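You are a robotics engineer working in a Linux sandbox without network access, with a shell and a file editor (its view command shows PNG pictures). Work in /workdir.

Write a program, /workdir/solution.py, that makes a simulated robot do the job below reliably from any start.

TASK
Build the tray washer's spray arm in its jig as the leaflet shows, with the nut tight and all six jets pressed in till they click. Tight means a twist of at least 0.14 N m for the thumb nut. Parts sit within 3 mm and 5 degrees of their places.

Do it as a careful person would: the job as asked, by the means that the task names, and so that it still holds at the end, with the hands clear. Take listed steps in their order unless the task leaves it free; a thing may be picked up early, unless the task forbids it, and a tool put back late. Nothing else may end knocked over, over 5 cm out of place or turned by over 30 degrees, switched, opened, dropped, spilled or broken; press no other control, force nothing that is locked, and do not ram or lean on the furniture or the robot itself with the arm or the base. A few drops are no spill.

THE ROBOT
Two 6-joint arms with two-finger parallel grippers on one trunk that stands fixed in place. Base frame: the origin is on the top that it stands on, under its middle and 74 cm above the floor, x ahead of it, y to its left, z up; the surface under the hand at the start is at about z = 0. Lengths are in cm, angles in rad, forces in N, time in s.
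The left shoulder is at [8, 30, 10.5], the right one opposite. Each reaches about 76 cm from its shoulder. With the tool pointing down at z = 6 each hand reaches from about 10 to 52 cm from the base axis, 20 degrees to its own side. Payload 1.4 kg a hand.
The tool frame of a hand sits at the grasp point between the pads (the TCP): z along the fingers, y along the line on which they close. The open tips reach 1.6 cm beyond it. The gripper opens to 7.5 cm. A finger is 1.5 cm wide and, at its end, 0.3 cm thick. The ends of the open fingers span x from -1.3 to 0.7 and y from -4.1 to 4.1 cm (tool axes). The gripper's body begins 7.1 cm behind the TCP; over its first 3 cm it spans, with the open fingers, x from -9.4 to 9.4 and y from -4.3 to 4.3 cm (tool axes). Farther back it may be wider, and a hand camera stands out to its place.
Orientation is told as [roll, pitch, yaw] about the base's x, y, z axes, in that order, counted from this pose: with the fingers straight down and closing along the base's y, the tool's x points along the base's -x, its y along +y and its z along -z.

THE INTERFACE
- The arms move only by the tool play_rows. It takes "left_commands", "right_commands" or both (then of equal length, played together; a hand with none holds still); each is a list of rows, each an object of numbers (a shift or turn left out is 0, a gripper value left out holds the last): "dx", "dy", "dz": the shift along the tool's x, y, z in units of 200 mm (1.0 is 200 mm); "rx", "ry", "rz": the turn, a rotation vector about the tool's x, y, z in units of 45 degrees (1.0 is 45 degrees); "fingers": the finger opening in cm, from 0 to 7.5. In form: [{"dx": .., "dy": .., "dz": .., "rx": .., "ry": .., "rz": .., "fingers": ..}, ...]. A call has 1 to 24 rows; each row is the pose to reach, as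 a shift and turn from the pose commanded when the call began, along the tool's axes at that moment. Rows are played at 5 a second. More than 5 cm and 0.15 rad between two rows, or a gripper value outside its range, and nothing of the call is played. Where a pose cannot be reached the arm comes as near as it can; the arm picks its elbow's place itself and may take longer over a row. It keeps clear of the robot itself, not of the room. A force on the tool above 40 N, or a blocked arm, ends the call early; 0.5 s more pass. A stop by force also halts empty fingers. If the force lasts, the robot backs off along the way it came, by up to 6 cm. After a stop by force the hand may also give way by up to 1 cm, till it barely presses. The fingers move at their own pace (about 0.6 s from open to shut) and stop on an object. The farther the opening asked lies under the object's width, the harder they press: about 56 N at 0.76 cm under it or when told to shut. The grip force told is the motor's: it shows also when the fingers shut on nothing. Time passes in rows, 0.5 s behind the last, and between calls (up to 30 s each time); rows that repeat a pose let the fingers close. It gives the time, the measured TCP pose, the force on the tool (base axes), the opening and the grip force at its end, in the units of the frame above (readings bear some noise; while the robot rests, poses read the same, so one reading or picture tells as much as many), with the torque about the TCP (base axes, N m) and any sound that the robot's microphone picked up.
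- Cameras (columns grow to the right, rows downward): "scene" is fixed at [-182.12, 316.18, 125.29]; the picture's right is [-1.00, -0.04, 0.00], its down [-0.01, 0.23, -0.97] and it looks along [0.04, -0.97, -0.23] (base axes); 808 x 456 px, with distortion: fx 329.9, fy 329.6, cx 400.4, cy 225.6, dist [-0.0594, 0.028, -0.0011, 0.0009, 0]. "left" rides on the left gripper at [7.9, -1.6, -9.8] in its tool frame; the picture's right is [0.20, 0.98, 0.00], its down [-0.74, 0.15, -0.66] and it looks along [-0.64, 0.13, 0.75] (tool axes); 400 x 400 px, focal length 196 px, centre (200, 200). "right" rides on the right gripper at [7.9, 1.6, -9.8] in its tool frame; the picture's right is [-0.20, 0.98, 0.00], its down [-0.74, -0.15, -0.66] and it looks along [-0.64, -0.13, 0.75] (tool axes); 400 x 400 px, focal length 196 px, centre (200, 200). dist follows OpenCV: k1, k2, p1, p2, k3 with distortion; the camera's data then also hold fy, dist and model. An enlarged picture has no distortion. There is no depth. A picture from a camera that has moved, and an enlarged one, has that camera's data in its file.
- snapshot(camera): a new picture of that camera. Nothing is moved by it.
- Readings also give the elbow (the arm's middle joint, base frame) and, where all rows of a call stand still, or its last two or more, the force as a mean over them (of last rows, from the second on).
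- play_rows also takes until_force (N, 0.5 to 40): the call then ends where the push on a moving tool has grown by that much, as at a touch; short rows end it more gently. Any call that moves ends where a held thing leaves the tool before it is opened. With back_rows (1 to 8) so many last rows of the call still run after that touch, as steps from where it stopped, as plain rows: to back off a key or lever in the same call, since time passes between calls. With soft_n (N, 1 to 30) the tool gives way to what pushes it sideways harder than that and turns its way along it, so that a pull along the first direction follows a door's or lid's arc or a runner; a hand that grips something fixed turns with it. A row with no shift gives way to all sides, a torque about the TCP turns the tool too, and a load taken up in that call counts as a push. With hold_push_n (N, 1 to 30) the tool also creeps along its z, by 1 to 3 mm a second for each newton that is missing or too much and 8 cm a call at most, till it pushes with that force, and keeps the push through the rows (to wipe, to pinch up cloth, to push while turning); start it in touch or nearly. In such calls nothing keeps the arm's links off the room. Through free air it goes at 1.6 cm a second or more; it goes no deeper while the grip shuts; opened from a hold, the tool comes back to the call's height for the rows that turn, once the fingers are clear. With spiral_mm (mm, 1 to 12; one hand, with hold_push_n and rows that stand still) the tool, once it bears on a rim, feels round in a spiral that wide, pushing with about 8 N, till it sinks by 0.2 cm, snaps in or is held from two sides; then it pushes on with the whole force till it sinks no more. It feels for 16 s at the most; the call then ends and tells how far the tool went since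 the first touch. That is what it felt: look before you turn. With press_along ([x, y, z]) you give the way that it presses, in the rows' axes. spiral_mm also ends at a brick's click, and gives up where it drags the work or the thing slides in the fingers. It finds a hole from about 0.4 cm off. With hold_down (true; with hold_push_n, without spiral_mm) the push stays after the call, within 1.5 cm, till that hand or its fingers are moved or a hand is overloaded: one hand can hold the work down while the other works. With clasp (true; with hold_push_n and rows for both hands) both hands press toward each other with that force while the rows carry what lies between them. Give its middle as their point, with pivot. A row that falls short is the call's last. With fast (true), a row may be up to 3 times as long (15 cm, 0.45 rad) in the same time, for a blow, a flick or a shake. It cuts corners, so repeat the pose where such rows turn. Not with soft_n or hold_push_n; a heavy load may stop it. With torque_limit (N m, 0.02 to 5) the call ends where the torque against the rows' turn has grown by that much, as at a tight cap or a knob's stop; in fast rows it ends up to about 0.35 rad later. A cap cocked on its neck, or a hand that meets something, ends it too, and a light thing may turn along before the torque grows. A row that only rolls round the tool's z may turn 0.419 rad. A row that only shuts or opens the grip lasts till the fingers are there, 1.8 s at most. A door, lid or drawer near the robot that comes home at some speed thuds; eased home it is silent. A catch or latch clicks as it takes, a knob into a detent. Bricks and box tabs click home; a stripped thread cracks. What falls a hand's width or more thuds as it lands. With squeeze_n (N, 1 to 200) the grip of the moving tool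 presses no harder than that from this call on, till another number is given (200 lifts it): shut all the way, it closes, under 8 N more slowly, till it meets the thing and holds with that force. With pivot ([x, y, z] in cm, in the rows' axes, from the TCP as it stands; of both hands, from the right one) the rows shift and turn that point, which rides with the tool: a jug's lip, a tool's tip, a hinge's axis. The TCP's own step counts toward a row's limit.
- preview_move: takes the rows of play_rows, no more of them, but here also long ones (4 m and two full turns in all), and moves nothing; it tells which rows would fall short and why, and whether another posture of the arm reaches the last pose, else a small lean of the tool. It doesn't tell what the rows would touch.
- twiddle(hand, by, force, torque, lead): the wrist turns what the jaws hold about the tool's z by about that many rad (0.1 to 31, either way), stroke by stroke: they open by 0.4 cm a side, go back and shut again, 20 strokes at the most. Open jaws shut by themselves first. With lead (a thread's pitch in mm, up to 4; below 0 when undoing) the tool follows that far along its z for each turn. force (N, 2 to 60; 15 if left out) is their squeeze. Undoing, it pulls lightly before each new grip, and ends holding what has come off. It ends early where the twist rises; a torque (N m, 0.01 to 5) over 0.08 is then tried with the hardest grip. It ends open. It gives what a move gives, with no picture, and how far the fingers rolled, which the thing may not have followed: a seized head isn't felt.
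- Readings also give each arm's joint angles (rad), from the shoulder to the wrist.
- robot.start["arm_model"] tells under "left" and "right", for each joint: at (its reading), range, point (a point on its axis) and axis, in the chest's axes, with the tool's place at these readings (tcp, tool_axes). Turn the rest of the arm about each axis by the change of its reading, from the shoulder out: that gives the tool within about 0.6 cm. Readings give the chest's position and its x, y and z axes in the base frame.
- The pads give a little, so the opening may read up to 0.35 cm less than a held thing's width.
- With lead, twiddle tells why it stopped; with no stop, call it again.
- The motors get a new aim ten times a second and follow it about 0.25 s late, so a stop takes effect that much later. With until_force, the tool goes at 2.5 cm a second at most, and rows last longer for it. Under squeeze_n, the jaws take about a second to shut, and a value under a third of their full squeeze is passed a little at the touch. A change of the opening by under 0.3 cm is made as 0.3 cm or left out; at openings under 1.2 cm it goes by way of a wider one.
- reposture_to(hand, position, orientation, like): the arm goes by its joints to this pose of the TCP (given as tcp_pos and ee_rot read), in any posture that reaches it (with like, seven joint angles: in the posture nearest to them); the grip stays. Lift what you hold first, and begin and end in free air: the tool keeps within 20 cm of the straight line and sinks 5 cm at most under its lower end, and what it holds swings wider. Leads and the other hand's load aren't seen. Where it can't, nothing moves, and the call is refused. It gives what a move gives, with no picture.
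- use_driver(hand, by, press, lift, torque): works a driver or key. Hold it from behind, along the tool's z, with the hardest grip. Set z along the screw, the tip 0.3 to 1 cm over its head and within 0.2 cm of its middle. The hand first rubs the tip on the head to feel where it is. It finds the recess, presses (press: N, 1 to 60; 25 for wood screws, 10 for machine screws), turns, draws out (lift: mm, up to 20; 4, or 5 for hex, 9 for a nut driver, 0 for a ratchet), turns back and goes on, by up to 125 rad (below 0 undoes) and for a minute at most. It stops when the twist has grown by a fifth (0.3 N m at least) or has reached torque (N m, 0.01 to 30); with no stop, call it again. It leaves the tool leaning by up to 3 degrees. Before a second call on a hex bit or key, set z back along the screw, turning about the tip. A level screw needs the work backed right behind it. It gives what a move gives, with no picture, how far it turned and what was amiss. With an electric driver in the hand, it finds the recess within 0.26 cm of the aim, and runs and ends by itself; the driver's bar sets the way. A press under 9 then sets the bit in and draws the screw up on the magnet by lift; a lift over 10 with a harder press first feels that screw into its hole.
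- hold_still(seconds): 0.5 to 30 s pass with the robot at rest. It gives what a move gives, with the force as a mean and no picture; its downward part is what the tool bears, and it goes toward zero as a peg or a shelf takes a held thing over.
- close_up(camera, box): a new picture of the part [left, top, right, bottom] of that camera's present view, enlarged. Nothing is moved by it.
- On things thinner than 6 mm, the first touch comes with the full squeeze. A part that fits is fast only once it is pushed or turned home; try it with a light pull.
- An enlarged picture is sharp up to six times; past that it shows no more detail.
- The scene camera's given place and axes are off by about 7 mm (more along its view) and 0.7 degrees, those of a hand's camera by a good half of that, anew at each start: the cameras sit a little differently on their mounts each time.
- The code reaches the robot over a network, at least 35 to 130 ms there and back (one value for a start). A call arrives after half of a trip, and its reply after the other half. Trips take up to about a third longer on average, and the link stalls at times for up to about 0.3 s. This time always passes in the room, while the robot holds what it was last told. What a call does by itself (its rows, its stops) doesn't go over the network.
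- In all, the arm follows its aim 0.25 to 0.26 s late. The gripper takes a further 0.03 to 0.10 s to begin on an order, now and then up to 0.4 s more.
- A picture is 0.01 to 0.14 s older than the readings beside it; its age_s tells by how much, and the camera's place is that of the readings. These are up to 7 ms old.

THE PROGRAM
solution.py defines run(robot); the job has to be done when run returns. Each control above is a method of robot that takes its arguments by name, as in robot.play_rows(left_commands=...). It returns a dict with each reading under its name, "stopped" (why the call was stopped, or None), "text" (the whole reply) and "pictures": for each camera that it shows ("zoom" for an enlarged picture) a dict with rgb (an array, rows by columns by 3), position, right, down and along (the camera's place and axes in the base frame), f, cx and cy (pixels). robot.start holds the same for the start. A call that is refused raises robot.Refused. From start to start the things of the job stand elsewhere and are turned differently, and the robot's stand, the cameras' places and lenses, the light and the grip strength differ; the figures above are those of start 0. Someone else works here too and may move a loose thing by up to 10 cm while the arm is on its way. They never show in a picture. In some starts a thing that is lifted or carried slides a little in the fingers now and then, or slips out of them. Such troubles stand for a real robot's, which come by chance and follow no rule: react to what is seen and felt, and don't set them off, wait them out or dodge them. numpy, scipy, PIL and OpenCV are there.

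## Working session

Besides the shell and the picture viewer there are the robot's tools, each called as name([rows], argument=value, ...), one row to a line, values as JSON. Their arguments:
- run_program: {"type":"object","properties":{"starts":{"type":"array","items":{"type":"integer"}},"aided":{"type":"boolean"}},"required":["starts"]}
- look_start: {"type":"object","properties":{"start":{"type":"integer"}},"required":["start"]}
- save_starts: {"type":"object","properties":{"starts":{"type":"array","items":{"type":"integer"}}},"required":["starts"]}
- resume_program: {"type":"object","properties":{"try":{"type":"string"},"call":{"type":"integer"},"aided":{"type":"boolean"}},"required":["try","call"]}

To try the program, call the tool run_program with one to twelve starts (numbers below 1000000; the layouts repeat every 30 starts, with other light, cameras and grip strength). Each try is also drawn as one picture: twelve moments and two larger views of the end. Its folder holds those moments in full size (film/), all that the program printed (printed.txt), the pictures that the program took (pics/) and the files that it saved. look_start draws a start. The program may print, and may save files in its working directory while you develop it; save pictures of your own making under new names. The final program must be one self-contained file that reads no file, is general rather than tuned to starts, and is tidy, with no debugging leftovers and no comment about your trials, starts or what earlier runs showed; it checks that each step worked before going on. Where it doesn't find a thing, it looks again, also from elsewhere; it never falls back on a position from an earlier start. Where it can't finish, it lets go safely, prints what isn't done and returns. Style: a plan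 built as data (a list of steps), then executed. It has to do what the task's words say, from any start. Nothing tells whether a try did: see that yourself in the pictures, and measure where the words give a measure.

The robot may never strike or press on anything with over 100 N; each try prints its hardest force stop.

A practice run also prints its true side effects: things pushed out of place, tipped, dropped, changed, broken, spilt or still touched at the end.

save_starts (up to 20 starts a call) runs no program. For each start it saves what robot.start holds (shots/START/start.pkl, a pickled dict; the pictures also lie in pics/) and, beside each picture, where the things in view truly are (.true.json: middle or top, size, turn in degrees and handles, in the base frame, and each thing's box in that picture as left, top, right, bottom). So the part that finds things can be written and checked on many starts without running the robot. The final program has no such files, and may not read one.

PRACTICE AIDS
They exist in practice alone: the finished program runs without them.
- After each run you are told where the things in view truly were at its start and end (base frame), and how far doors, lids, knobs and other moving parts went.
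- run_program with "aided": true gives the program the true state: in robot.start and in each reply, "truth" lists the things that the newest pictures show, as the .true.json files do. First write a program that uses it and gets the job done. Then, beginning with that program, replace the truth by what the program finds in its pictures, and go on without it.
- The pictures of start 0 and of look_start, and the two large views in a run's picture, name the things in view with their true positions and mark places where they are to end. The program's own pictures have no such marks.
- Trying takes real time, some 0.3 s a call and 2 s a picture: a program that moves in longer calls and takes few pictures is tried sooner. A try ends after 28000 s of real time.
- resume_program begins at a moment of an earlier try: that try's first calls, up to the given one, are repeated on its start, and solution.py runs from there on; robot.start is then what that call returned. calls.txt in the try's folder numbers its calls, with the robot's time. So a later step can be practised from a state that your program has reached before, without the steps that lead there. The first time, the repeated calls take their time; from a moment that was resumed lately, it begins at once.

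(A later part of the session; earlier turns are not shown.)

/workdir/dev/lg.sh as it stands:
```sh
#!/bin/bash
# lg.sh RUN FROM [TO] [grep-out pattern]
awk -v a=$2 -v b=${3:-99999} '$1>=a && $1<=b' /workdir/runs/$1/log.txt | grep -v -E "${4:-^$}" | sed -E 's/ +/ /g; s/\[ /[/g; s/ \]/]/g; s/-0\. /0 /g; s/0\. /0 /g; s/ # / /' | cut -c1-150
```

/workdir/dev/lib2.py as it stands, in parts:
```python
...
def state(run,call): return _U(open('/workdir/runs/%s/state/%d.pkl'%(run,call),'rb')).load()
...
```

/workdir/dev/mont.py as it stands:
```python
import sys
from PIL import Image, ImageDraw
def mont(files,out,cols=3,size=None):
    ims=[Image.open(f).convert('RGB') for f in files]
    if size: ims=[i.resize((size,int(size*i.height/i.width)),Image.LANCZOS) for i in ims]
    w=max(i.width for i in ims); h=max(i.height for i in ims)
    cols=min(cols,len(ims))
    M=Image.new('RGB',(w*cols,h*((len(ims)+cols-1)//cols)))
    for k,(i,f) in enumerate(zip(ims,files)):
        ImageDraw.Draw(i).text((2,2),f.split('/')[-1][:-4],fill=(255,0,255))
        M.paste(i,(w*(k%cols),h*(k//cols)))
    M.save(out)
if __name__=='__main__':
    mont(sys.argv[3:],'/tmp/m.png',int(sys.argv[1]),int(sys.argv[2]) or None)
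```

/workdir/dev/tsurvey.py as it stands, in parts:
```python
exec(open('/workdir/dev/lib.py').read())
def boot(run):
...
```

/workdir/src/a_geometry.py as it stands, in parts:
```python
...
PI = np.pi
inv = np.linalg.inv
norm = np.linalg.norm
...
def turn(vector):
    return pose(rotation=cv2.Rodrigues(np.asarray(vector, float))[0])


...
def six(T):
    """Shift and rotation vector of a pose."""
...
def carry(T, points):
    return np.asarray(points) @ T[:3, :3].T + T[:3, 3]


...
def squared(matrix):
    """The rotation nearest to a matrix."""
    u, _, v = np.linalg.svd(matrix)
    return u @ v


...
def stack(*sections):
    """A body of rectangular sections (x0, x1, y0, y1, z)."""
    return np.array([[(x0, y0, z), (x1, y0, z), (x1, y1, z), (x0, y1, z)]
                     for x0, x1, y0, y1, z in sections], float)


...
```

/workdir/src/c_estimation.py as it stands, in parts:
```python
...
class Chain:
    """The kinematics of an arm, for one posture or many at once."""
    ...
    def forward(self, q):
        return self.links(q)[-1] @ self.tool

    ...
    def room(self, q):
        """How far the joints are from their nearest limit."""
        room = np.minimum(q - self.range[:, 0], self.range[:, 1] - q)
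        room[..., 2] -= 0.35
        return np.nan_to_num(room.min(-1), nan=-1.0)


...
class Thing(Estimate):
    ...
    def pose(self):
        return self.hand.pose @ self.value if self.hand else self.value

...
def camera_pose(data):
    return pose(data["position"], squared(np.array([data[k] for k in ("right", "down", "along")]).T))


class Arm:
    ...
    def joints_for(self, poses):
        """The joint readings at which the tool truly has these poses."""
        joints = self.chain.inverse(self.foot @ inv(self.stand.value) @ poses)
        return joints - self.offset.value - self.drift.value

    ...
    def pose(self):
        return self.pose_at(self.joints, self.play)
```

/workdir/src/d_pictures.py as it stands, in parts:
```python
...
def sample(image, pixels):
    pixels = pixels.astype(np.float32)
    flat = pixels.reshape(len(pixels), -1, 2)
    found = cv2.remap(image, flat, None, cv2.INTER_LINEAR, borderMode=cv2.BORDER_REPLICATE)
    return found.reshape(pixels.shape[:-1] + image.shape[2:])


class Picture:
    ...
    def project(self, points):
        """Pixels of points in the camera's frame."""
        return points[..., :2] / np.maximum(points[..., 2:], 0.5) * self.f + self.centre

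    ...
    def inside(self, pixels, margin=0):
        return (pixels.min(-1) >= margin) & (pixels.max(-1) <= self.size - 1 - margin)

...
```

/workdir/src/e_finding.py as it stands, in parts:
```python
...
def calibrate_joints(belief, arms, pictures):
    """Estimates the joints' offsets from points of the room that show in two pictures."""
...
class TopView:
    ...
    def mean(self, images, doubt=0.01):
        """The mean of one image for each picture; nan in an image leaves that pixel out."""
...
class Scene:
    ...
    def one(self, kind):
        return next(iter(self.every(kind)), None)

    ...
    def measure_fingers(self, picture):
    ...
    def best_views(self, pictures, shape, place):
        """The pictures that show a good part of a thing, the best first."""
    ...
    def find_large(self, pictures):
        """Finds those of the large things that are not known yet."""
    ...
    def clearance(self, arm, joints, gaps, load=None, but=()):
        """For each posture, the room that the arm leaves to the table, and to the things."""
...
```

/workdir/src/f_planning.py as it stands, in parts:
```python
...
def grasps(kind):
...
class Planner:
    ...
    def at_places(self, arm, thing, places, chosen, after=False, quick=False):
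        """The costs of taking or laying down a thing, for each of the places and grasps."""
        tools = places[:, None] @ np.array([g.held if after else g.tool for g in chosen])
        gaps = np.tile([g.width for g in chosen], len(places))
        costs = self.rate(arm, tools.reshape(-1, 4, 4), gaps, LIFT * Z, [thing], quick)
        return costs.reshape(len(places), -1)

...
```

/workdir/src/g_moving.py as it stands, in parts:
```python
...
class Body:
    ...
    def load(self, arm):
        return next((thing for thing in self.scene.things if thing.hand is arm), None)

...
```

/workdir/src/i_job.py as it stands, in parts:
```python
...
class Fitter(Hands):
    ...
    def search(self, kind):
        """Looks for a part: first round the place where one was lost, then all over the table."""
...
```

```bash
cd /workdir; cat > /tmp/a3.py <<'E'
exec(open('/workdir/dev/lib2.py').read())
np.set_printoptions(precision=3,suppress=True,linewidth=200)
for run in ('031_start5','031_start0','031_start1','031_start4'):
    d='/workdir/runs/%s/'%run
    B=state(run,0); A={a.name:a for a in B.arms}
    files=sorted((f for f in glob.glob(d+'pics/*.json') if not os.path.basename(f).startswith('000')),key=lambda f:int(os.path.basename(f).split('_')[0]))
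    read={}; out={h:[] for h in A}
    for l in open(d+'replies.txt'):
        n,c=l.split()[:2]
        if 'left_tcp_pos' in l:
            for h in A:
                p=eval(re.search(h+r'_tcp_pos: (\[.*?\])',l).group(1)); r=eval(re.search(h+r'_ee_rot: (\[.*?\])',l).group(1))
                read[h]=pose(p)@turn(Z*r[2])@turn(Y*r[1])@turn(X*r[0])@turn(Y*PI)
        if c in('snapshot','close_up'):
            h=re.search(r"'camera': '(\w+)'",l).group(1); J=json.load(open(files.pop(0)))
            out[h].append(np.r_[int(n),'left_tcp_pos' in l,six(inv(read[h])@camera_pose(J)@inv(A[h].told_mount))])
    for h in A:
        o=np.array(out[h]); print(run,h,'told',A[h].told_mount[:3,3],'median',np.median(o[:,2:],0),'sd',o[:,2:].std(0),'max',abs(o[:,2:]).max(0),o[:,1].mean())
E
python /tmp/a3.py; sed -n '124,126p' runs/031_start5/replies.txt | cut -c1-900
```

```text
031_start5 left told [ 7.888 -1.649 -9.779] median [-0.043  0.021 -0.027 -0.001 -0.001  0.   ] sd [0.033 0.031 0.025 0.001 0.001 0.001] max [0.109 0.1   0.096 0.004 0.006 0.003] 0.0
031_start5 right told [ 7.938  1.469 -9.809] median [-0.026  0.231  0.028 -0.001  0.002 -0.001] sd [0.097 0.128 0.029 0.001 0.001 0.001] max [0.25  0.379 0.096 0.004 0.004 0.003] 0.0
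031_start0 left told [ 7.858 -1.629 -9.792] median [-0.004  0.002 -0.008 -0.001 -0.     0.   ] sd [0.025 0.023 0.024 0.001 0.001 0.001] max [0.083 0.087 0.114 0.006 0.003 0.003] 0.0
031_start0 right told [ 7.928  1.509 -9.788] median [-0.002 -0.005 -0.001 -0.001 -0.001  0.   ] sd [0.077 0.085 0.048 0.001 0.001 0.001] max [0.235 0.228 0.126 0.002 0.003 0.001] 0.0
031_start1 left told [ 7.862 -1.66  -9.803] median [0.007 0.009 0.022 0.001 0.001 0.001] sd [0.031 0.023 0.02  0.001 0.001 0.001] max [0.155 0.06  0.062 0.003 0.003 0.004] 0.0
031_start1 right told [ 7.917  1.489 -9.78 ] median [-0.031  0.14  -0.008  0.001  0.    -0.   ] sd [0.084 0.085 0.045 0.001 0.001 0.001] max [0.26  0.287 0.148 0.004 0.003 0.003] 0.0
031_start4 left told [ 7.829 -1.639 -9.779] median [ 0.014 -0.006 -0.023  0.001 -0.001  0.001] sd [0.012 0.025 0.011 0.001 0.001 0.001] max [0.032 0.059 0.032 0.002 0.002 0.002] 0.0
031_start4 right told [ 7.783  1.567 -9.812] median [-0.006  0.023  0.036  0.001  0.001 -0.   ] sd [0.095 0.058 0.023 0.001 0.001 0.001] max [0.234 0.151 0.087 0.003 0.002 0.001] 0.0
124 play_rows {'right_commands': 2} clock: 151.3 | left_tcp_pos: [19.15, 44.92, 15.06] | left_ee_rot: [-0.007, 0.0, 0.847] | left_force: [0.4, 0.6, 0.6] | left_ft_torque: [0.02, -0.04, -0.04] | left_finger_gap: 3.04 | left_finger_force: 0.0 | left_joint angles: [-0.853, -0.106, 0.0, 1.826, 1.424, 1.564, -0.007] | left_elbow: [5.51, 29.4, 36.82] | right_tcp_pos: [32.1, -6.69, 6.7] | right_ee_rot: [-0.028, -0.044, 2.344] | right_force: [1.6, 1.0, -2.0] | right_ft_torque: [-0.06, 0.02, 0.02] | right_finger_gap: 1.5 | right_finger_force: 51.0 | right_joint angles: [0.834, 0.291, 0.0, 1.714, 1.107, 1.529, -1.508] | right_elbow: [12.4, -22.92, 35.8] | right joints allow a turn about the tool's z of: [3.665, -0.524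] | chest position: [-0.01, -0.0, 10.5] | chest axes: [[1.0, 0.0, 0.0], [0.0, 1.0, 0.0], [0.0, 0.0, 1.0]]
125 close_up {'camera': 'right', 'box': [162, 119, 234, 191]} 5.55 times; it has an f, cx and cy of its own
126 play_rows {'right_commands': 2} clock: 152.7 | left_tcp_pos: [19.15, 44.92, 15.06] | left_ee_rot: [-0.007, 0.0, 0.847] | left_force: [-0.8, 0.9, 0.8] | left_ft_torque: [-0.01, -0.04, -0.04] | left_finger_gap: 3.04 | left_finger_force: 0.0 | left_joint angles: [-0.853, -0.106, 0.0, 1.826, 1.424, 1.564, -0.007] | left_elbow: [5.51, 29.4, 36.82] | right_tcp_pos: [32.04, -6.72, 6.56] | right_ee_rot: [-0.025, -0.044, 2.339] | right_force: [-3.4, -5.0, -4.3] | right_ft_torque: [0.02, -0.02, 0.04] | right_finger_gap: 1.5 | right_finger_force: 51.2 | right_joint angles: [0.834, 0.293, 0.0, 1.717, 1.103, 1.529, -1.503] | right_elbow: [12.51, -22.91, 35.8] | right joints allow a turn about the tool's z of: [3.665, -0.524] | chest position: [-0.01, -0.0, 10.5] | chest axes: [[1.0, 0.0, 0.0], [0.0, 1.0, 0.0], [0.0, 0.0, 1.0]]
```

```bash
cd /workdir; cat > /tmp/a3.py <<'E'
exec(open('/workdir/dev/lib2.py').read())
np.set_printoptions(precision=3,suppress=True,linewidth=200)
for run in ('031_start5','031_start0','031_start1','031_start4'):
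    d='/workdir/runs/%s/'%run
    B=state(run,0); A={a.name:a for a in B.arms}
    files=sorted((f for f in glob.glob(d+'pics/*.json') if not os.path.basename(f).startswith('000')),key=lambda f:int(os.path.basename(f).split('_')[0]))
    read={}; out={h:[] for h in A}; q={}
    for l in open(d+'replies.txt'):
        n,c=l.split()[:2]
        if 'left_tcp_pos' in l:
            for h in A:
                p=eval(re.search(h+r'_tcp_pos: (\[.*?\])',l).group(1)); r=eval(re.search(h+r'_ee_rot: (\[.*?\])',l).group(1))
                read[h]=pose(p)@turn(Z*r[2])@turn(Y*r[1])@turn(X*r[0])@turn(Y*PI)
                q[h]=np.array(eval(re.search(h+r'_joint angles: (\[.*?\])',l).group(1)))[Chain.USED]
        if c in('snapshot','close_up'):
            h=re.search(r"'camera': '(\w+)'",l).group(1); J=json.load(open(files.pop(0)))
            out[h].append((read[h],camera_pose(J),A[h].chain.forward(q[h])))
    for h in A:
        for nm,i,j in (('read->cam',0,1),('fk->cam',2,1),('fk->read',2,0)):
            M=np.vstack([np.c_[np.eye(3),o[i][:3,:3]] for o in out[h]]); y=np.concatenate([o[j][:3,3]-o[i][:3,3] for o in out[h]])
            x=np.linalg.lstsq(M,y,rcond=None)[0]; r=(y-M@x).reshape(-1,3)
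            rot=np.array([six(inv(o[i])@o[j]@inv(inv(out[h][0][i])@out[h][0][j]))[3:] for o in out[h]])
            print(run,h,nm,'base',x[:3],'tool',x[3:],'res',r.std(0),'rot sd',rot.std(0)*10)
E
python /tmp/a3.py
```

```text
031_start5 left read->cam base [ 0.002 -0.021  0.004] tool [ 7.86  -1.633 -9.793] res [0.019 0.024 0.023] rot sd [0.012 0.013 0.009]
031_start5 left fk->cam base [ 0.012 -0.018  0.007] tool [ 7.865 -1.637 -9.79 ] res [0.022 0.024 0.026] rot sd [0.012 0.014 0.01 ]
031_start5 left fk->read base [0.011 0.003 0.008] tool [ 0.005 -0.009  0.009] res [0.023 0.022 0.028] rot sd [0.009 0.011 0.011]
031_start5 right read->cam base [-0.065 -0.14   0.002] tool [ 7.862  1.631 -9.784] res [0.018 0.021 0.017] rot sd [0.011 0.012 0.007]
031_start5 right fk->cam base [-0.055 -0.138 -0.004] tool [ 7.859  1.631 -9.785] res [0.021 0.026 0.021] rot sd [0.012 0.012 0.01 ]
031_start5 right fk->read base [ 0.01   0.002 -0.004] tool [-0.001  0.     0.002] res [0.021 0.028 0.023] rot sd [0.011 0.008 0.01 ]
031_start0 left read->cam base [-0.002 -0.025  0.004] tool [ 7.859 -1.631 -9.793] res [0.02  0.019 0.019] rot sd [0.01  0.008 0.007]
031_start0 left fk->cam base [-0.014 -0.05   0.005] tool [ 7.851 -1.627 -9.787] res [0.022 0.027 0.028] rot sd [0.011 0.009 0.01 ]
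031_start0 left fk->read base [-0.01  -0.025  0.002] tool [-0.008  0.003  0.007] res [0.022 0.028 0.028] rot sd [0.011 0.009 0.012]
031_start0 right read->cam base [-0.069 -0.14  -0.002] tool [ 7.866  1.632 -9.788] res [0.02  0.024 0.016] rot sd [0.007 0.008 0.006]
031_start0 right fk->cam base [-0.069 -0.17   0.005] tool [ 7.863  1.635 -9.788] res [0.02  0.028 0.024] rot sd [0.01  0.008 0.01 ]
031_start0 right fk->read base [ 0.    -0.027  0.004] tool [-0.004  0.003 -0.003] res [0.03  0.027 0.023] rot sd [0.01  0.01  0.012]
031_start1 left read->cam base [ 0.008 -0.013 -0.   ] tool [ 7.862 -1.636 -9.792] res [0.027 0.024 0.016] rot sd [0.012 0.012 0.01 ]
031_start1 left fk->cam base [ 0.005 -0.025 -0.019] tool [ 7.855 -1.633 -9.8  ] res [0.03  0.026 0.026] rot sd [0.015 0.014 0.013]
031_start1 left fk->read base [-0.002 -0.011 -0.019] tool [-0.007  0.    -0.008] res [0.023 0.023 0.024] rot sd [0.009 0.011 0.011]
031_start1 right read->cam base [-0.035 -0.132 -0.007] tool [ 7.863  1.631 -9.793] res [0.02  0.023 0.023] rot sd [0.014 0.012 0.01 ]
031_start1 right fk->cam base [-0.037 -0.146 -0.025] tool [ 7.865  1.626 -9.798] res [0.02  0.024 0.031] rot sd [0.013 0.013 0.012]
031_start1 right fk->read base [-0.001 -0.014 -0.019] tool [ 0.002 -0.007 -0.007] res [0.02  0.023 0.027] rot sd [0.011 0.01  0.01 ]
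031_start4 left read->cam base [ 0.017 -0.003  0.004] tool [ 7.857 -1.631 -9.794] res [0.024 0.013 0.01 ] rot sd [0.007 0.006 0.008]
031_start4 left fk->cam base [ 0.012 -0.003 -0.016] tool [ 7.841 -1.634 -9.793] res [0.016 0.016 0.011] rot sd [0.008 0.008 0.013]
031_start4 left fk->read base [-0.008  0.002 -0.019] tool [-0.021 -0.002 -0.001] res [0.019 0.019 0.016] rot sd [0.001 0.006 0.014]
031_start4 right read->cam base [ 0.093 -0.092 -0.034] tool [ 7.857  1.633 -9.821] res [0.022 0.021 0.02 ] rot sd [0.009 0.009 0.007]
031_start4 right fk->cam base [ 0.092 -0.097 -0.043] tool [ 7.859  1.634 -9.821] res [0.023 0.022 0.023] rot sd [0.009 0.01  0.01 ]
031_start4 right fk->read base [-0.003 -0.006 -0.015] tool [ 0.002  0.006 -0.006] res [0.021 0.024 0.02 ] rot sd [0.007 0.008 0.011]
```

```bash
cd /workdir; cat >> /tmp/a3.py <<'E'
        M=np.vstack([np.c_[np.eye(3),o[0][:3,:3]] for o in out[h]]); y=np.concatenate([o[1][:3,3]-o[0][:3,3] for o in out[h]])
        x=np.linalg.lstsq(M,y,rcond=None)[0]
        Rm=squared(sum((inv(o[0])@o[1])[:3,:3] for o in out[h])); mount=pose(x[3:],Rm)
        e=np.array([six(inv(o[0])@pose(-x[:3])@o[1]@inv(mount)) for o in out[h]])
        print('   TCP err pct',np.percentile(norm(e[:,:3],axis=1),[50,90,97,100]),'rot',np.percentile(norm(e[:,3:],axis=1),[50,90,97,100])*10)
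E
python /tmp/a3.py | grep TCP
```

```text
   TCP err pct [0.031 0.066 0.1   0.14 ] rot [0.018 0.026 0.029 0.07 ]
   TCP err pct [0.03  0.048 0.061 0.128] rot [0.016 0.026 0.028 0.035]
   TCP err pct [0.026 0.047 0.06  0.147] rot [0.013 0.021 0.025 0.052]
   TCP err pct [0.027 0.055 0.06  0.074] rot [0.011 0.017 0.02  0.027]
   TCP err pct [0.031 0.059 0.098 0.164] rot [0.016 0.028 0.035 0.049]
   TCP err pct [0.031 0.06  0.084 0.144] rot [0.018 0.028 0.034 0.06 ]
   TCP err pct [0.021 0.051 0.064 0.067] rot [0.01  0.019 0.02  0.021]
   TCP err pct [0.028 0.067 0.081 0.091] rot [0.014 0.019 0.025 0.026]
```

```bash
cd /workdir; dev/lg.sh 031_start4 0 9999 "   fit|touch" | tail -50; cat runs/031_start4/printed.txt | tail -5; ls runs/031_start4/state
```

```text
105 route 2.80 0 2 [1.49 5.]
109 ['ring 0.86 0']
109 plan ring [22.8 -58.75 0.6] take [inf 0.] home [inf 1.06] direct 1.06
109 route 1.40 0 2 [5. 2.6]
120 at grasp [-0.01 0 -0.02 0 0 -0.]
121 grip ring 3.23 3.40 [0.01 0.01 0.02 0 0 0.]
123 route 2.20 0 2 [3.08 1.5]
128 miss 0.06
131 miss 0.12
134 miss 0.08
137 miss 0.10
140 miss 0.10
143 miss 0.05
143 MARK aimed clock 164 real 165 cpu 25
164 seated [0 -0.03 -0.01 0 0 -0.]
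164 MARK STEP 4 lay the spray tube over the axle clock 186 real 188 cpu 25
164 route 3.80 0 2 [1.25 5.]
168 plan tube [18.66 -50.14 1.32] take [inf inf] home [inf 1.43] direct inf
168 TROUBLE lay the spray tube over the axle Trouble('no hand can take the tube')
168 plan tube [18.66 -50.14 1.32] take [inf inf] home [inf 1.43] direct inf
168 TROUBLE lay the spray tube over the axle Trouble('no hand can take the tube')
168 plan tube [18.66 -50.14 1.32] take [inf inf] home [inf 1.43] direct inf
168 TROUBLE lay the spray tube over the axle Trouble('no hand can take the tube')
168 plan tube [18.66 -50.14 1.32] take [inf inf] home [inf 1.43] direct inf
168 TROUBLE lay the spray tube over the axle Trouble('no hand can take the tube')
168 plan tube [18.66 -50.14 1.32] take [inf inf] home [inf 1.43] direct inf
168 TROUBLE lay the spray tube over the axle Trouble('no hand can take the tube')
168 plan tube [18.66 -50.14 1.32] take [inf inf] home [inf 1.43] direct inf
168 TROUBLE lay the spray tube over the axle Trouble('no hand can take the tube')
168 plan tube [18.66 -50.14 1.32] take [inf inf] home [inf 1.43] direct inf
168 TROUBLE lay the spray tube over the axle Trouble('no hand can take the tube')
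168 plan tube [18.66 -50.14 1.32] take [inf inf] home [inf 1.43] direct inf
168 TROUBLE lay the spray tube over the axle Trouble('no hand can take the tube')
168 plan tube [18.66 -50.14 1.32] take [inf inf] home [inf 1.43] direct inf
168 TROUBLE lay the spray tube over the axle Trouble('no hand can take the tube')
168 plan tube [18.66 -50.14 1.32] take [inf inf] home [inf 1.43] direct inf
168 TROUBLE lay the spray tube over the axle Trouble('no hand can take the tube')
168 plan tube [18.66 -50.14 1.32] take [inf inf] home [inf 1.43] direct inf
168 TROUBLE lay the spray tube over the axle Trouble('no hand can take the tube')
168 plan tube [18.66 -50.14 1.32] take [inf inf] home [inf 1.43] direct inf
168 TROUBLE lay the spray tube over the axle Trouble('no hand can take the tube')
168 plan tube [18.66 -50.14 1.32] take [inf inf] home [inf 1.43] direct inf
168 TROUBLE lay the spray tube over the axle Trouble('no hand can take the tube')
168 plan tube [18.66 -50.14 1.32] take [inf inf] home [inf 1.43] direct inf
168 TROUBLE lay the spray tube over the axle Trouble('no hand can take the tube')
168 plan tube [18.66 -50.14 1.32] take [inf inf] home [inf 1.43] direct inf
168 TROUBLE lay the spray tube over the axle Trouble('no hand can take the tube')
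168 plan tube [18.66 -50.14 1.32] take [inf inf] home [inf 1.43] direct inf
168 TROUBLE lay the spray tube over the axle Trouble('no hand can take the tube')
168 route 1.30 0 2 [5. 5.]
Stopped, as no hand can take the tube. Not done: lay the spray tube over the axle; put the thumb nut on; tighten the thumb nut; push an end stopper in; push an end stopper in; press a blue jet in; press a blue jet in; press a blue jet in; press a blue jet in; press a red jet in; press a red jet in; take the hands clear
0.pkl
105.pkl
143.pkl
164.pkl
56.pkl
60.pkl
94.pkl
```

```bash
cd /workdir; cat > /tmp/a4.py <<'E'
exec(open('/workdir/dev/lib2.py').read())
B=state('031_start4',164); S=B.scene; pl=B.planner; t=S.one('tube'); arm=B.arms[1]
for x in S.things: print(x.kind,x.middle)
G=grasps('tube'); print(len(G))
for g in G[:10]:
    T=t.pose@g.tool; q=arm.joints_for(T[None]); print(q[0],arm.chain.room(q),[ (x.kind,S.clearance(arm,q,3.4,but=[o for o in S.things if o is not x])[1][0].round(2)) for x in S.things if x is not t and S.clearance(arm,q,3.4,but=[o for o in S.things if o is not x])[1][0]<1])
E
python /tmp/a4.py; python dev/mont.py 3 500 $(ls runs/031_start4/pics/*right.png | sed -n '8,13p')
```

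```text
pole [ 0.   0.  22.5]
foot [ 7.26 30.28  7.5 ]
foot [  3.64 -29.38   7.5 ]
jig [ 32.45 -20.98   2.63]
tube [ 18.6  -50.01   1.3 ]
holder [20.01  9.71  1.32]
leaflet [ 61.17 -15.83  13.65]
stopper [ 42.09 -20.71   0.94]
axle [ 32.55 -21.16   4.97]
stopper [42.74  7.51  0.94]
ring [ 32.6  -21.14   3.56]
nut [ 36.41 -61.85   0.8 ]
blue jet [26.59 -7.13  0.96]
blue jet [38.28 -8.04  0.95]
blue jet [15.2  -3.94  0.95]
blue jet [26.14  9.89  0.95]
red jet [24.07 25.25  1.1 ]
red jet [ 14.45 -12.17   1.1 ]
70
[-0.8   0.16  2.09  1.01  1.56 -0.72] [0.53] []
[-0.9   0.03  2.21  0.89  1.41 -0.81] [0.49] []
[-0.73  0.31  1.96  1.15  1.69 -0.63] [0.39] []
[-1.01 -0.08  2.33  0.78  1.23 -0.89] [0.38] []
[-0.67  0.47  1.82  1.29  1.8  -0.55] [0.24] []
[-1.06 -0.04  2.3   1.    1.56  2.16] [-0.1] []
[-0.94  0.06  2.18  1.14  1.72  2.29] [-0.23] []
[-1.2  -0.1   2.41  0.87  1.38  2.03] [0.03] []
[-0.84  0.19  2.05  1.3   1.85  2.43] [-0.37] []
[-1.34 -0.1   2.49  0.75  1.18  1.91] [0.15] []
```

View /tmp/m.png

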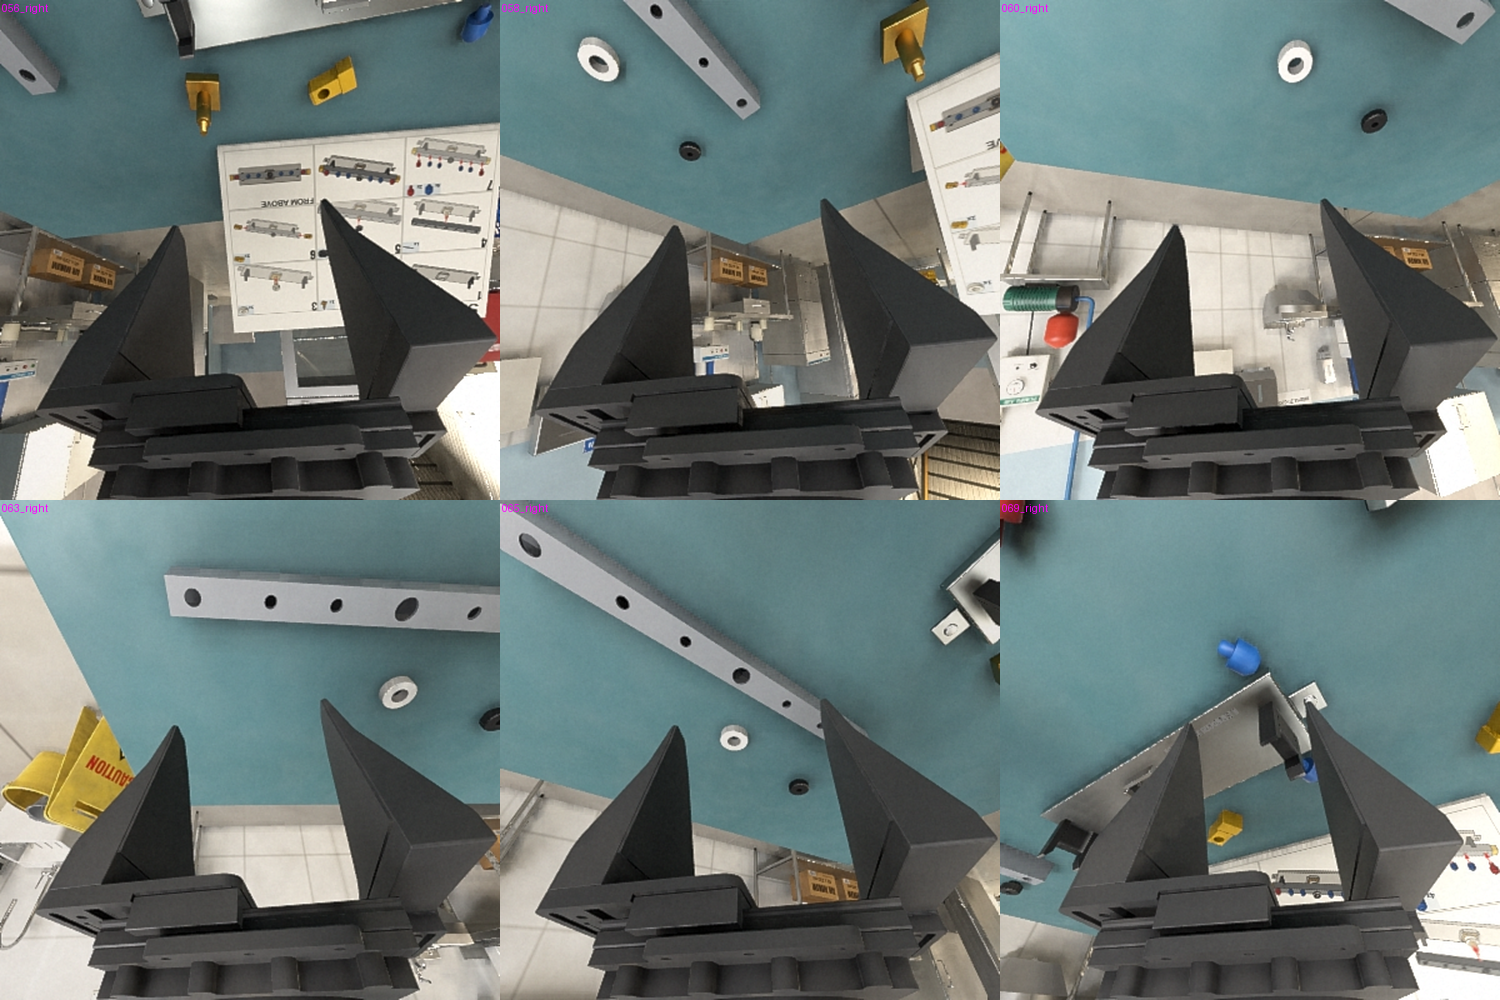

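```bash
cd /workdir; cat >> /tmp/a4.py <<'E'
print(pl.at_places(arm,t,t.pose[None],G)[0][:12])
for g in G[:5]:
    T=t.pose@g.tool; q=arm.joints_for(T[None]); print(S.clearance(arm,q,3.4,but=[t]),T[:3,3])
print(six(t.pose))
E
python /tmp/a4.py | tail -7;  dev/lg.sh 031_start4 164 168 | head; cp runs/031_start4/fits/0168.jpg /tmp/m.jpg; ls runs/031_start4/fits | tail -3
```

```text
[0.   0.   0.15 0.   0.9   inf  inf  inf  inf 0.65 0.   0.  ]
(array([0.55]), array([5.])) [ 18.56 -50.01   2.1 ]
(array([0.41]), array([5.])) [ 18.4  -50.     2.07]
(array([0.47]), array([5.])) [ 18.72 -50.01   2.09]
(array([0.29]), array([5.])) [ 18.25 -50.     2.02]
(array([0.42]), array([5.])) [ 18.87 -50.02   2.06]
[ 18.6  -50.01  -0.    -0.     0.    -0.03]
164 fit jig q 0.95 ev 1391/1441 strain 2.6 [-0.01 -0.05 -0.16 -0.4 0.31 0.12]
164 fit axle q 0.85 ev 964/1334 strain 26.6 [0.11 -0.01 -0.46 -0.63 0.62 0.05]
164 fit ring q 0.87 ev 1173/971 strain 0.8 [0.05 -0.01 0.01 0.37 -0.5 -0.3]
164 seated [0 -0.03 -0.01 0 0 -0.]
164 MARK STEP 4 lay the spray tube over the axle clock 186 real 188 cpu 25
164 route 3.80 0 2 [1.25 5.]
167 fit tube q 0.90 ev 553/663 strain 68.6 [0.11 0.26 -0.97 2.36 -0.14 -0.01]
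168 fit tube q 0.91 ev 553/651 strain 17.4 [0.12 0.05 -0.25 0.87 -0.3 -0.08]
168 fit tube q 0.93 ev 580/651 strain 3.8 [0.09 0.03 0.08 2.99 -0.89 -0.2]
168 plan tube [18.66 -50.14 1.32] take [inf inf] home [inf 1.43] direct inf
0164.jpg
0167.jpg
0168.jpg
```

```bash
cd /workdir; dev/lg.sh 031_start4 56 164 "touch|route" | cut -c1-110; python dev/mont.py 3 600 runs/031_start4/fits/{0164,0167,0168}.jpg
```

```text
56 jig [0.69 0.47 0.44]
56 [1 1 1 1 1 1 1 1 1 1]
56 tube [0.94 0.76 0.53]
56 [1 1 1 1 1]
56 holder [0.89 0.82 0.91]
56 [1 1 1 1 1 1 1 1]
56 leaflet [0.98 0.71 0.59]
56 [1 1 1 1 1 1]
56 ['stopper 0.83 300', 'stopper 0.39 105', 'stopper 0.51 255', 'stopper 0.26 150']
56 yellow [41.2 -20 1.] 1.0 stopper 0.83
56 ['stopper 0.46 344', 'axle 0.75 75', 'axle 0.71 0', 'stopper 0.30 180']
56 yellow [40.4 -35.6 1.] 1.0 axle 0.75
56 ['stopper 0.51 330', 'stopper 0.58 150', 'stopper 0.28 14', 'stopper 0.19 285']
56 yellow [41.2 8.4 1.] 1.0 stopper 0.58
56 ['ring 0.93 0']
56 white [23.2 -58.8 1.] 0.43 ring 0.93
56 ['nut 0.72 0']
56 black [36.8 -62. 1.] 0.77 nut 0.72
56 ['blue jet 0.69 29', 'blue jet 0.71 210', 'blue jet 0.35 255', 'blue jet 0.32 165']
56 blue [26.8 -6.8 1.] 1.0 blue jet 0.71
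56 ['blue jet 0.77 14', 'blue jet 0.76 195', 'blue jet 0.37 150', 'blue jet 0.39 59']
56 blue [38.8 -8. 1.] 1.0 blue jet 0.77
56 ['blue jet 0.80 45', 'blue jet 0.66 224', 'blue jet 0.40 270', 'blue jet 0.36 90']
56 blue [15.6 -3.6 1.] 0.99 blue jet 0.80
56 ['blue jet 0.69 75', 'blue jet 0.32 255', 'blue jet 0.41 29', 'blue jet 0.35 300']
56 blue [26. 10.4 1.] 0.98 blue jet 0.69
56 ['red jet 0.79 195', 'red jet 0.23 14', 'red jet 0.21 150', 'red jet 0.17 239']
56 red [23.6 25.2 1.] 1.0 red jet 0.79
56 ['red jet 0.80 105', 'red jet 0.24 285', 'red jet 0.19 239', 'red jet 0.17 150']
56 red [14.4 -11.2 1.] 1.0 red jet 0.80
56 MARK STEP 1 clear the jig clock 55 real 66 cpu 14
59 fit jig q 0.75 ev 854/1192 strain 4.1 [0.07 0.31 -0.11 0.49 0.38 0.18]
60 ['blue jet 0.81 29', 'blue jet 0.29 210', 'blue jet 0.14 165', 'blue jet 0.16 75']
60 fit blue jet q 0.81 ev 559/826 strain 3.1 [-0.05 0.06 0.13 -0.1 0.64 -3.41]
60 fit blue jet q 0.82 ev 571/861 strain 1.2 [-0.05 0.06 -0.28 -13.7 -6.11 -3.42]
60 MARK STEP 2 set the axle into the jig's pocket clock 73 real 76 cpu 15
62 fit jig q 0.88 ev 667/751 strain 2.4 [0.3 0.09 0.01 -0.08 -0.25 -0.02]
62 fit tube q 0.92 ev 466/517 strain 1.6 [-0.12 0.11 0 -0.01 0.32 0.13]
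63 ['axle 0.55 75', 'axle 0.50 0', 'stopper 0.24 239', 'stopper 0.18 285']
63 fit axle q 0.60 ev 932/1447 strain 10.5 [0.02 0.05 0.13 -1.27 0.56 2.3]
63 fit axle q 0.55 ev 799/1549 strain 0.2 [-0.02 -0.1 -0.21 -2.96 0.96 2.45]
63 plan axle [40.66 -35.07 3.41] take [inf 0.] home [1.48 0.01] direct 0.06
66 fit axle q 0.77 ev 1258/1620 strain 7.0 [0.13 -0.04 -0.24 0.77 -0.19 -0.01]
68 fit axle q 0.81 ev 1271/1593 strain 5.3 [0.09 -0.03 -0.14 0.62 -0.11 -0.08]
73 fit axle q 0.82 ev 1222/1524 strain 4.1 [0.09 -0.02 -0.11 0.51 -0.04 0.12]
73 at grasp [0.04 -0.02 0 0 0 0.]
74 grip axle 1.51 1.60 [-0.04 0.02 0 0 0 -0.]
77 fit axle q 0.84 ev 1036/1252 strain 0.2 [0.01 -0.01 0 0.35 0.04 0.31]
80 fit axle q 0.86 ev 1067/1247 strain 0.1 [-0.01 0 -0.01 0.07 0.15 0.07]
81 fit jig q 0.84 ev 1210/1456 strain 1.4 [-0.11 0.08 -0.04 0.16 0.48 0.16]
81 fit tube q 0.99 ev 318/324 strain 0.4 [-0.05 0.01 0.02 -0.15 -0.06 -0.06]
82 fit jig q 0.87 ev 2268/2574 strain 1.8 [0.05 -0.02 -0.04 0.15 0.1 0.01]
82 fit axle q 0.79 ev 1273/1535 strain 14.4 [-0.02 0.03 0.06 1.05 -0.56 0.34]
82 fit axle q 0.76 ev 1187/1472 strain 0.2 [-0.03 0.03 0.02 1.15 1.34 0.08]
82 miss 0.15
85 fit jig q 0.89 ev 2108/2368 strain 1.7 [0.03 0.01 -0.05 0.17 0.25 0.09]
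85 fit axle q 0.76 ev 1279/1590 strain 5.9 [-0.03 0.01 0.04 -0.72 -0.11 -0.29]
85 miss 0.19
88 fit jig q 0.92 ev 2123/2273 strain 1.2 [-0.03 0.02 -0.03 0.25 0.01 -0.03]
88 fit axle q 0.77 ev 1267/1572 strain 9.0 [-0.01 0 0 0.87 -0.06 0.36]
88 miss 0.19
91 fit jig q 0.92 ev 2053/2201 strain 1.0 [0.01 0.01 0.03 0.23 0.05 0.16]
91 fit axle q 0.78 ev 1363/1666 strain 11.4 [-0.02 0.01 0.01 0.93 0 0.42]
91 miss 0.15
94 fit jig q 0.94 ev 2056/2197 strain 0.9 [0 0.03 -0.01 0.21 0.14 -0.03]
94 fit axle q 0.78 ev 1322/1624 strain 8.4 [-0.01 0 0 0.78 -0.07 0.34]
94 miss 0.06
94 MARK aimed clock 108 real 110 cpu 18
105 fit jig q 0.90 ev 2171/2826 strain 4.4 [-0.01 -0.01 -0.11 0.55 0.37 0.16]
105 fit axle q 0.67 ev 1012/1322 strain 0.7 [0 -0.05 0.12 -0.16 0.26 -0.16]
105 seated [-0.03 0 0.14 0 0 -0.]
105 MARK STEP 3 put the bearing ring over the axle clock 120 real 120 cpu 19
108 fit tube q 0.71 ev 422/576 strain 3.0 [-0.06 -0.22 -0.09 0.13 0.06 0.08]
109 ['ring 0.86 0']
109 fit ring q 0.86 ev 1394/1694 strain 1.2 [0 0.04 0.08 0.21 0.32 -0.85]
109 fit ring q 0.86 ev 1397/1465 strain 0.3 [0 0.04 -0.32 0.25 0.34 -0.25]
109 plan ring [22.8 -58.75 0.6] take [inf 0.] home [inf 1.06] direct 1.06
112 fit ring q 0.84 ev 1640/2041 strain 8.3 [-0.23 -0.38 0.02 0.02 0.11 -0.57]
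117 fit ring q 0.88 ev 1929/2308 strain 1.4 [-0.06 -0.07 0.03 0.13 -0.01 -0.23]
120 fit ring q 0.91 ev 2071/2337 strain 0.6 [-0.03 -0.02 0.06 0.12 0.04 -0.02]
120 at grasp [-0.01 0 -0.02 0 0 -0.]
121 grip ring 3.23 3.40 [0.01 0.01 0.02 0 0 0.]
123 fit ring q 0.88 ev 1675/1950 strain 1.5 [0.05 0.05 0.06 0.17 -0.03 0.09]
126 fit ring q 0.90 ev 1725/1974 strain 1.2 [0 0.01 -0.01 0.06 -0.22 0.78]
127 fit jig q 0.85 ev 855/1018 strain 4.8 [0.15 -0.23 0.18 -0.14 -0.68 0.15]
128 fit jig q 0.93 ev 1523/1682 strain 19.2 [-0.03 0.05 -0.29 -0.68 0.05 0.05]
128 fit axle q 0.58 ev 503/588 strain 38.2 [0 -0.14 0.6 0.26 -1.16 -0.51]
128 fit ring q 0.89 ev 1160/1355 strain 0.6 [-0.01 0 -0.01 0.06 0.09 0.45]
128 miss 0.06
131 fit jig q 0.94 ev 1387/1638 strain 14.6 [0.01 -0.02 -0.28 -0.62 -0.19 -0.01]
131 fit axle q 0.46 ev 415/774 strain 4.5 [-0.02 -0.08 0.16 0.13 -0.28 -0.14]
131 fit ring q 0.88 ev 1170/1377 strain 0.3 [0 0 0 0.04 0.06 0.29]
131 miss 0.12
134 fit jig q 0.95 ev 1369/1527 strain 12.1 [-0.01 0.09 -0.24 -0.47 -0.05 0.13]
134 fit axle q 0.64 ev 522/720 strain 34.5 [0.08 -0.15 0.54 -0.28 -0.93 -0.24]
134 fit ring q 0.88 ev 1213/1430 strain 0.3 [0 0 0.01 0.03 -0.04 0.27]
134 miss 0.08
137 fit jig q 0.92 ev 1326/1524 strain 9.1 [0.01 0.01 -0.2 -0.46 -0.25 0.03]
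137 fit axle q 0.63 ev 529/747 strain 27.7 [0.07 -0.12 0.46 0.17 -0.59 -0.24]
137 fit ring q 0.87 ev 1206/1430 strain 0.1 [0 0 0.01 -0.01 -0.01 0.15]
137 miss 0.10
140 fit jig q 0.93 ev 1332/1516 strain 12.8 [-0.01 0.03 -0.25 -0.52 -0.08 0.01]
140 fit axle q 0.61 ev 481/750 strain 25.9 [0.06 -0.02 0.4 0.5 -0.79 -0.04]
140 fit ring q 0.87 ev 1202/1430 strain 0.1 [0 0 0.01 0.01 -0.01 0.1]
140 miss 0.10
143 fit jig q 0.95 ev 1322/1400 strain 7.2 [-0.03 0.03 -0.2 -0.41 0 0.04]
143 fit axle q 0.66 ev 456/708 strain 23.1 [0.06 -0.09 0.38 0.81 -0.34 -0.17]
143 fit ring q 0.84 ev 1187/1490 strain 0.1 [0 0 0.01 0.01 -0.07 0.01]
143 miss 0.05
143 MARK aimed clock 164 real 165 cpu 25
164 fit jig q 0.95 ev 1391/1441 strain 2.6 [-0.01 -0.05 -0.16 -0.4 0.31 0.12]
164 fit axle q 0.85 ev 964/1334 strain 26.6 [0.11 -0.01 -0.46 -0.63 0.62 0.05]
164 fit ring q 0.87 ev 1173/971 strain 0.8 [0.05 -0.01 0.01 0.37 -0.5 -0.3]
164 seated [0 -0.03 -0.01 0 0 -0.]
164 MARK STEP 4 lay the spray tube over the axle clock 186 real 188 cpu 25
```

View /tmp/m.png

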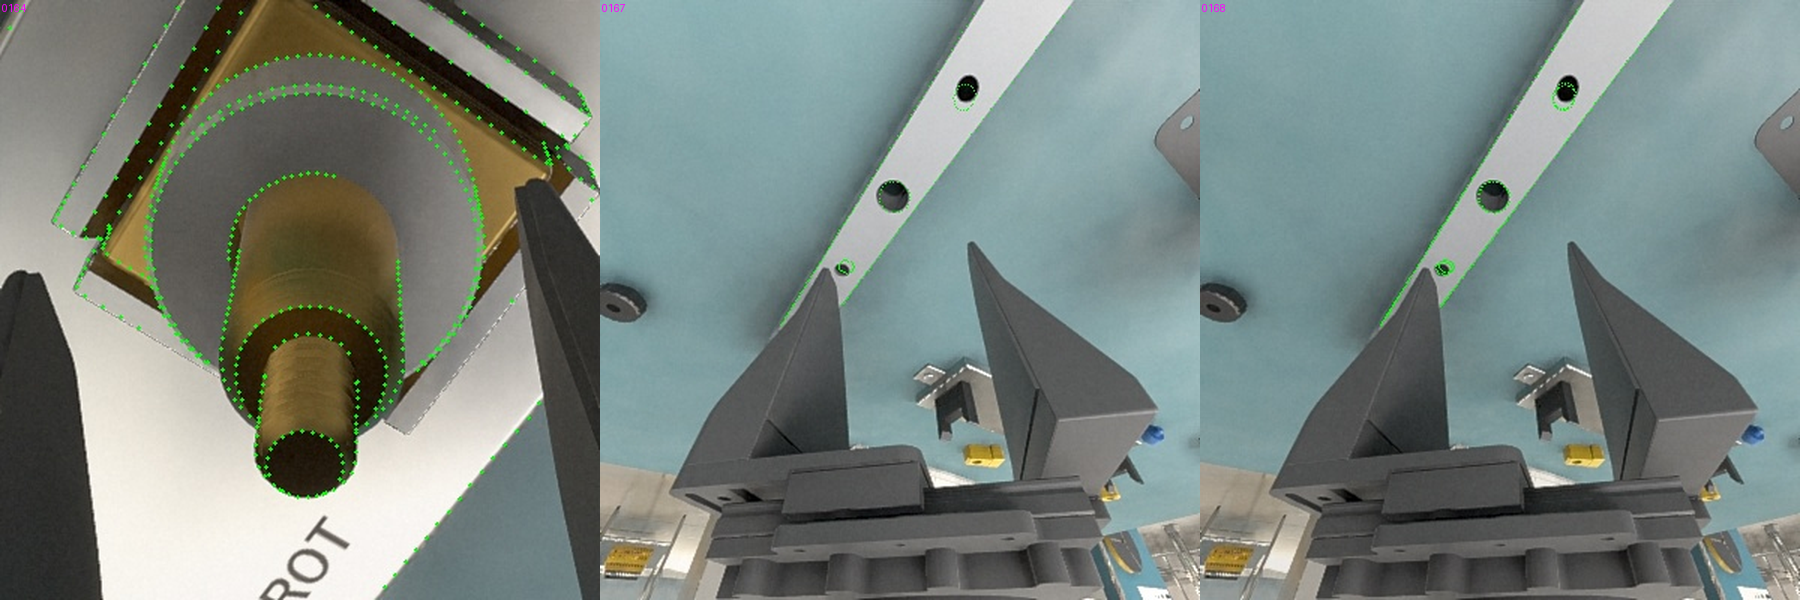

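```bash
cd /workdir; cat dev/tsurvey.py; cat > /tmp/holes.py <<'E'
exec(open('/workdir/dev/lib.py').read())
import scipy.signal
rows=[]
for n in range(15):
    run='/workdir/runs/%s_start%d'%('011' if n<8 else '012',n)
    S,A,P,Zs,truth=load(run)
    for z in Zs: S.measure_fingers(z)
    calibrate_joints(S.belief,S.arms,P); S.find_large(P)
    t=S.one('tube'); views=S.best_views(P,t.shape,t.pose)[:2]
    for p in views:
        xs,ys=np.meshgrid(np.arange(-19,19,.025),np.arange(-1.6,1.6,.05)); pts=np.stack([xs,ys,0*xs+2.6],-1)
        px=p.project(carry(inv(p.camera)@t.pose,pts)); im=sample(p.rgb,px); im[~p.inside(px)]=0
        im=np.ascontiguousarray(im[::2,::1])
        for x in (0,5.5,-5.5,10.5,-10.5,16.2,-16.2,18,-18): cv2.line(im,(int((x+19)*40),0),(int((x+19)*40),6),(255,0,0),1)
        cv2.putText(im,str(n),(2,20),0,.6,(255,255,0),2); rows.append(im)
cv2.imwrite('/tmp/m.png',np.vstack(rows)[:,:,::-1])
E
time python /tmp/holes.py
```

```text
exec(open('/workdir/dev/lib.py').read())
def boot(run):
    S,A,P,Zs,truth=load(run); t=time.time()
    for p in P[:2]+Zs[::-1]: S.measure_fingers(p)
    calibrate_joints(S.belief,S.arms,P); t1=time.time(); S.find_large(P); t2=time.time(); S.find_small(P,['yellow','red','blue','white','black'])
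    print(run[-8:],'t %.1f %.1f %.1f'%(t1-t,t2-t1,time.time()-t2),*[np.degrees(a.offset.value) for a in S.arms],'jig',six(S.one('jig').pose)[[0,1,5]]); print(compare(S,truth))
    return S,P
if __name__=='__main__':
    for r in sys.argv[1:]:
        S,P=boot(r)
    save([draw(p,[(t.shape,inv(p.camera)@t.pose,S.blockers(p,t.shape,inv(p.camera)@t.pose,[t])) for t in S.things]) for p in [P[i] for i in (3,4,5,6,7,12,15,16,17,18,19,20)]],4)
real	1m26.185s
user	1m40.174s
sys	0m1.855s
```

View /tmp/m.png

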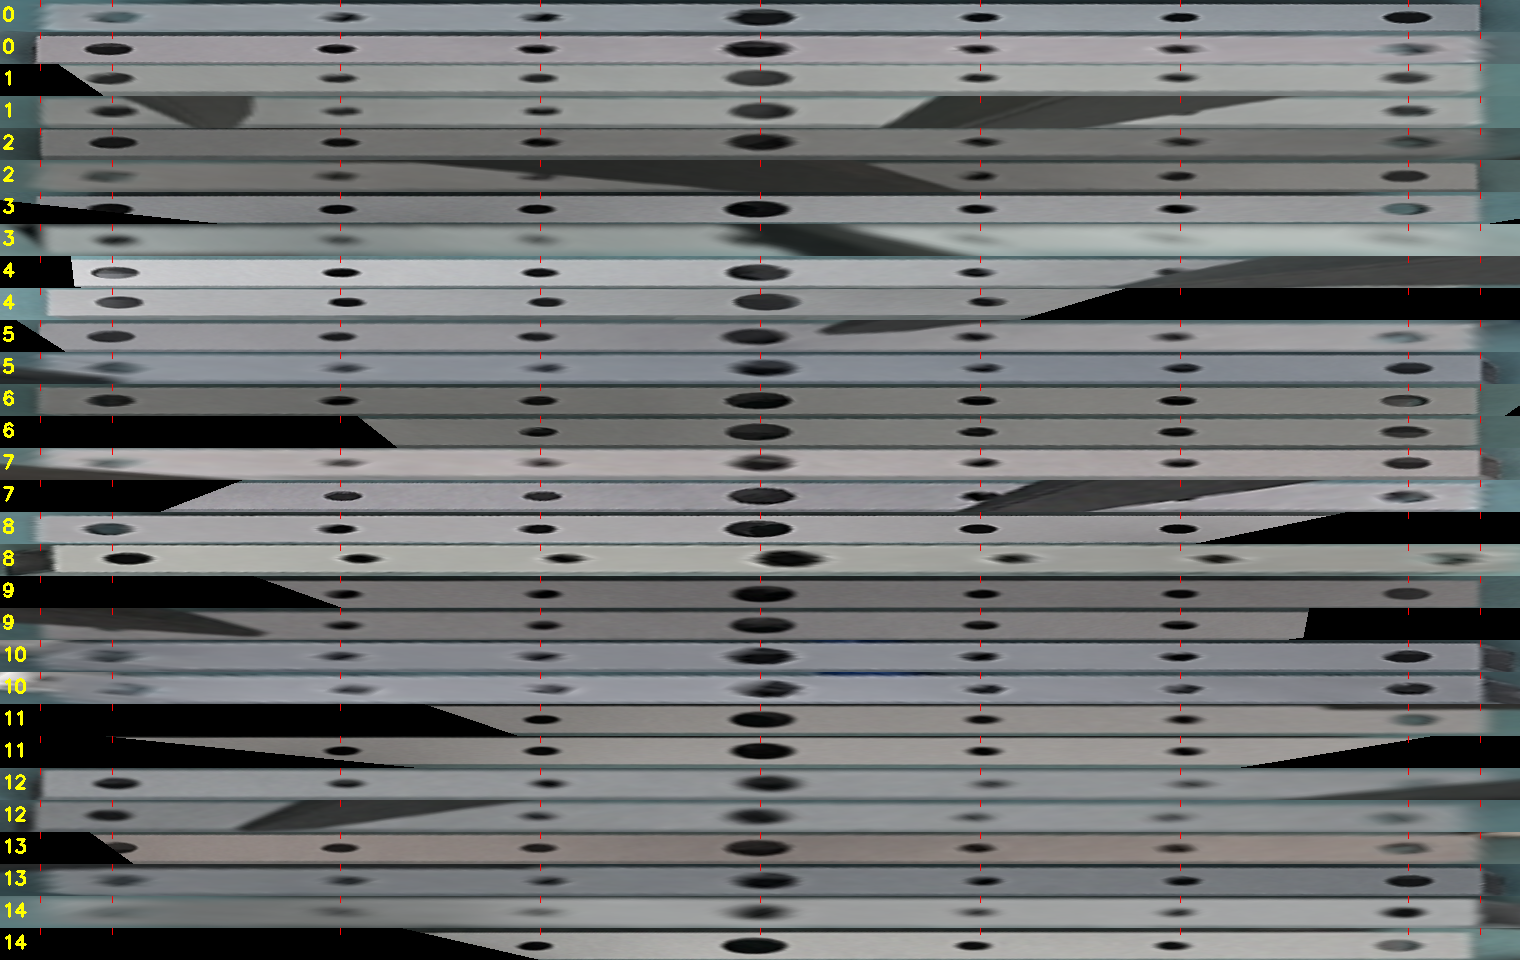

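```bash
cd /workdir; python dev/mont.py 2 800 runs/031_start4/fits/{0128,0143,0091,0105}.jpg
```

```text
(no output)
```

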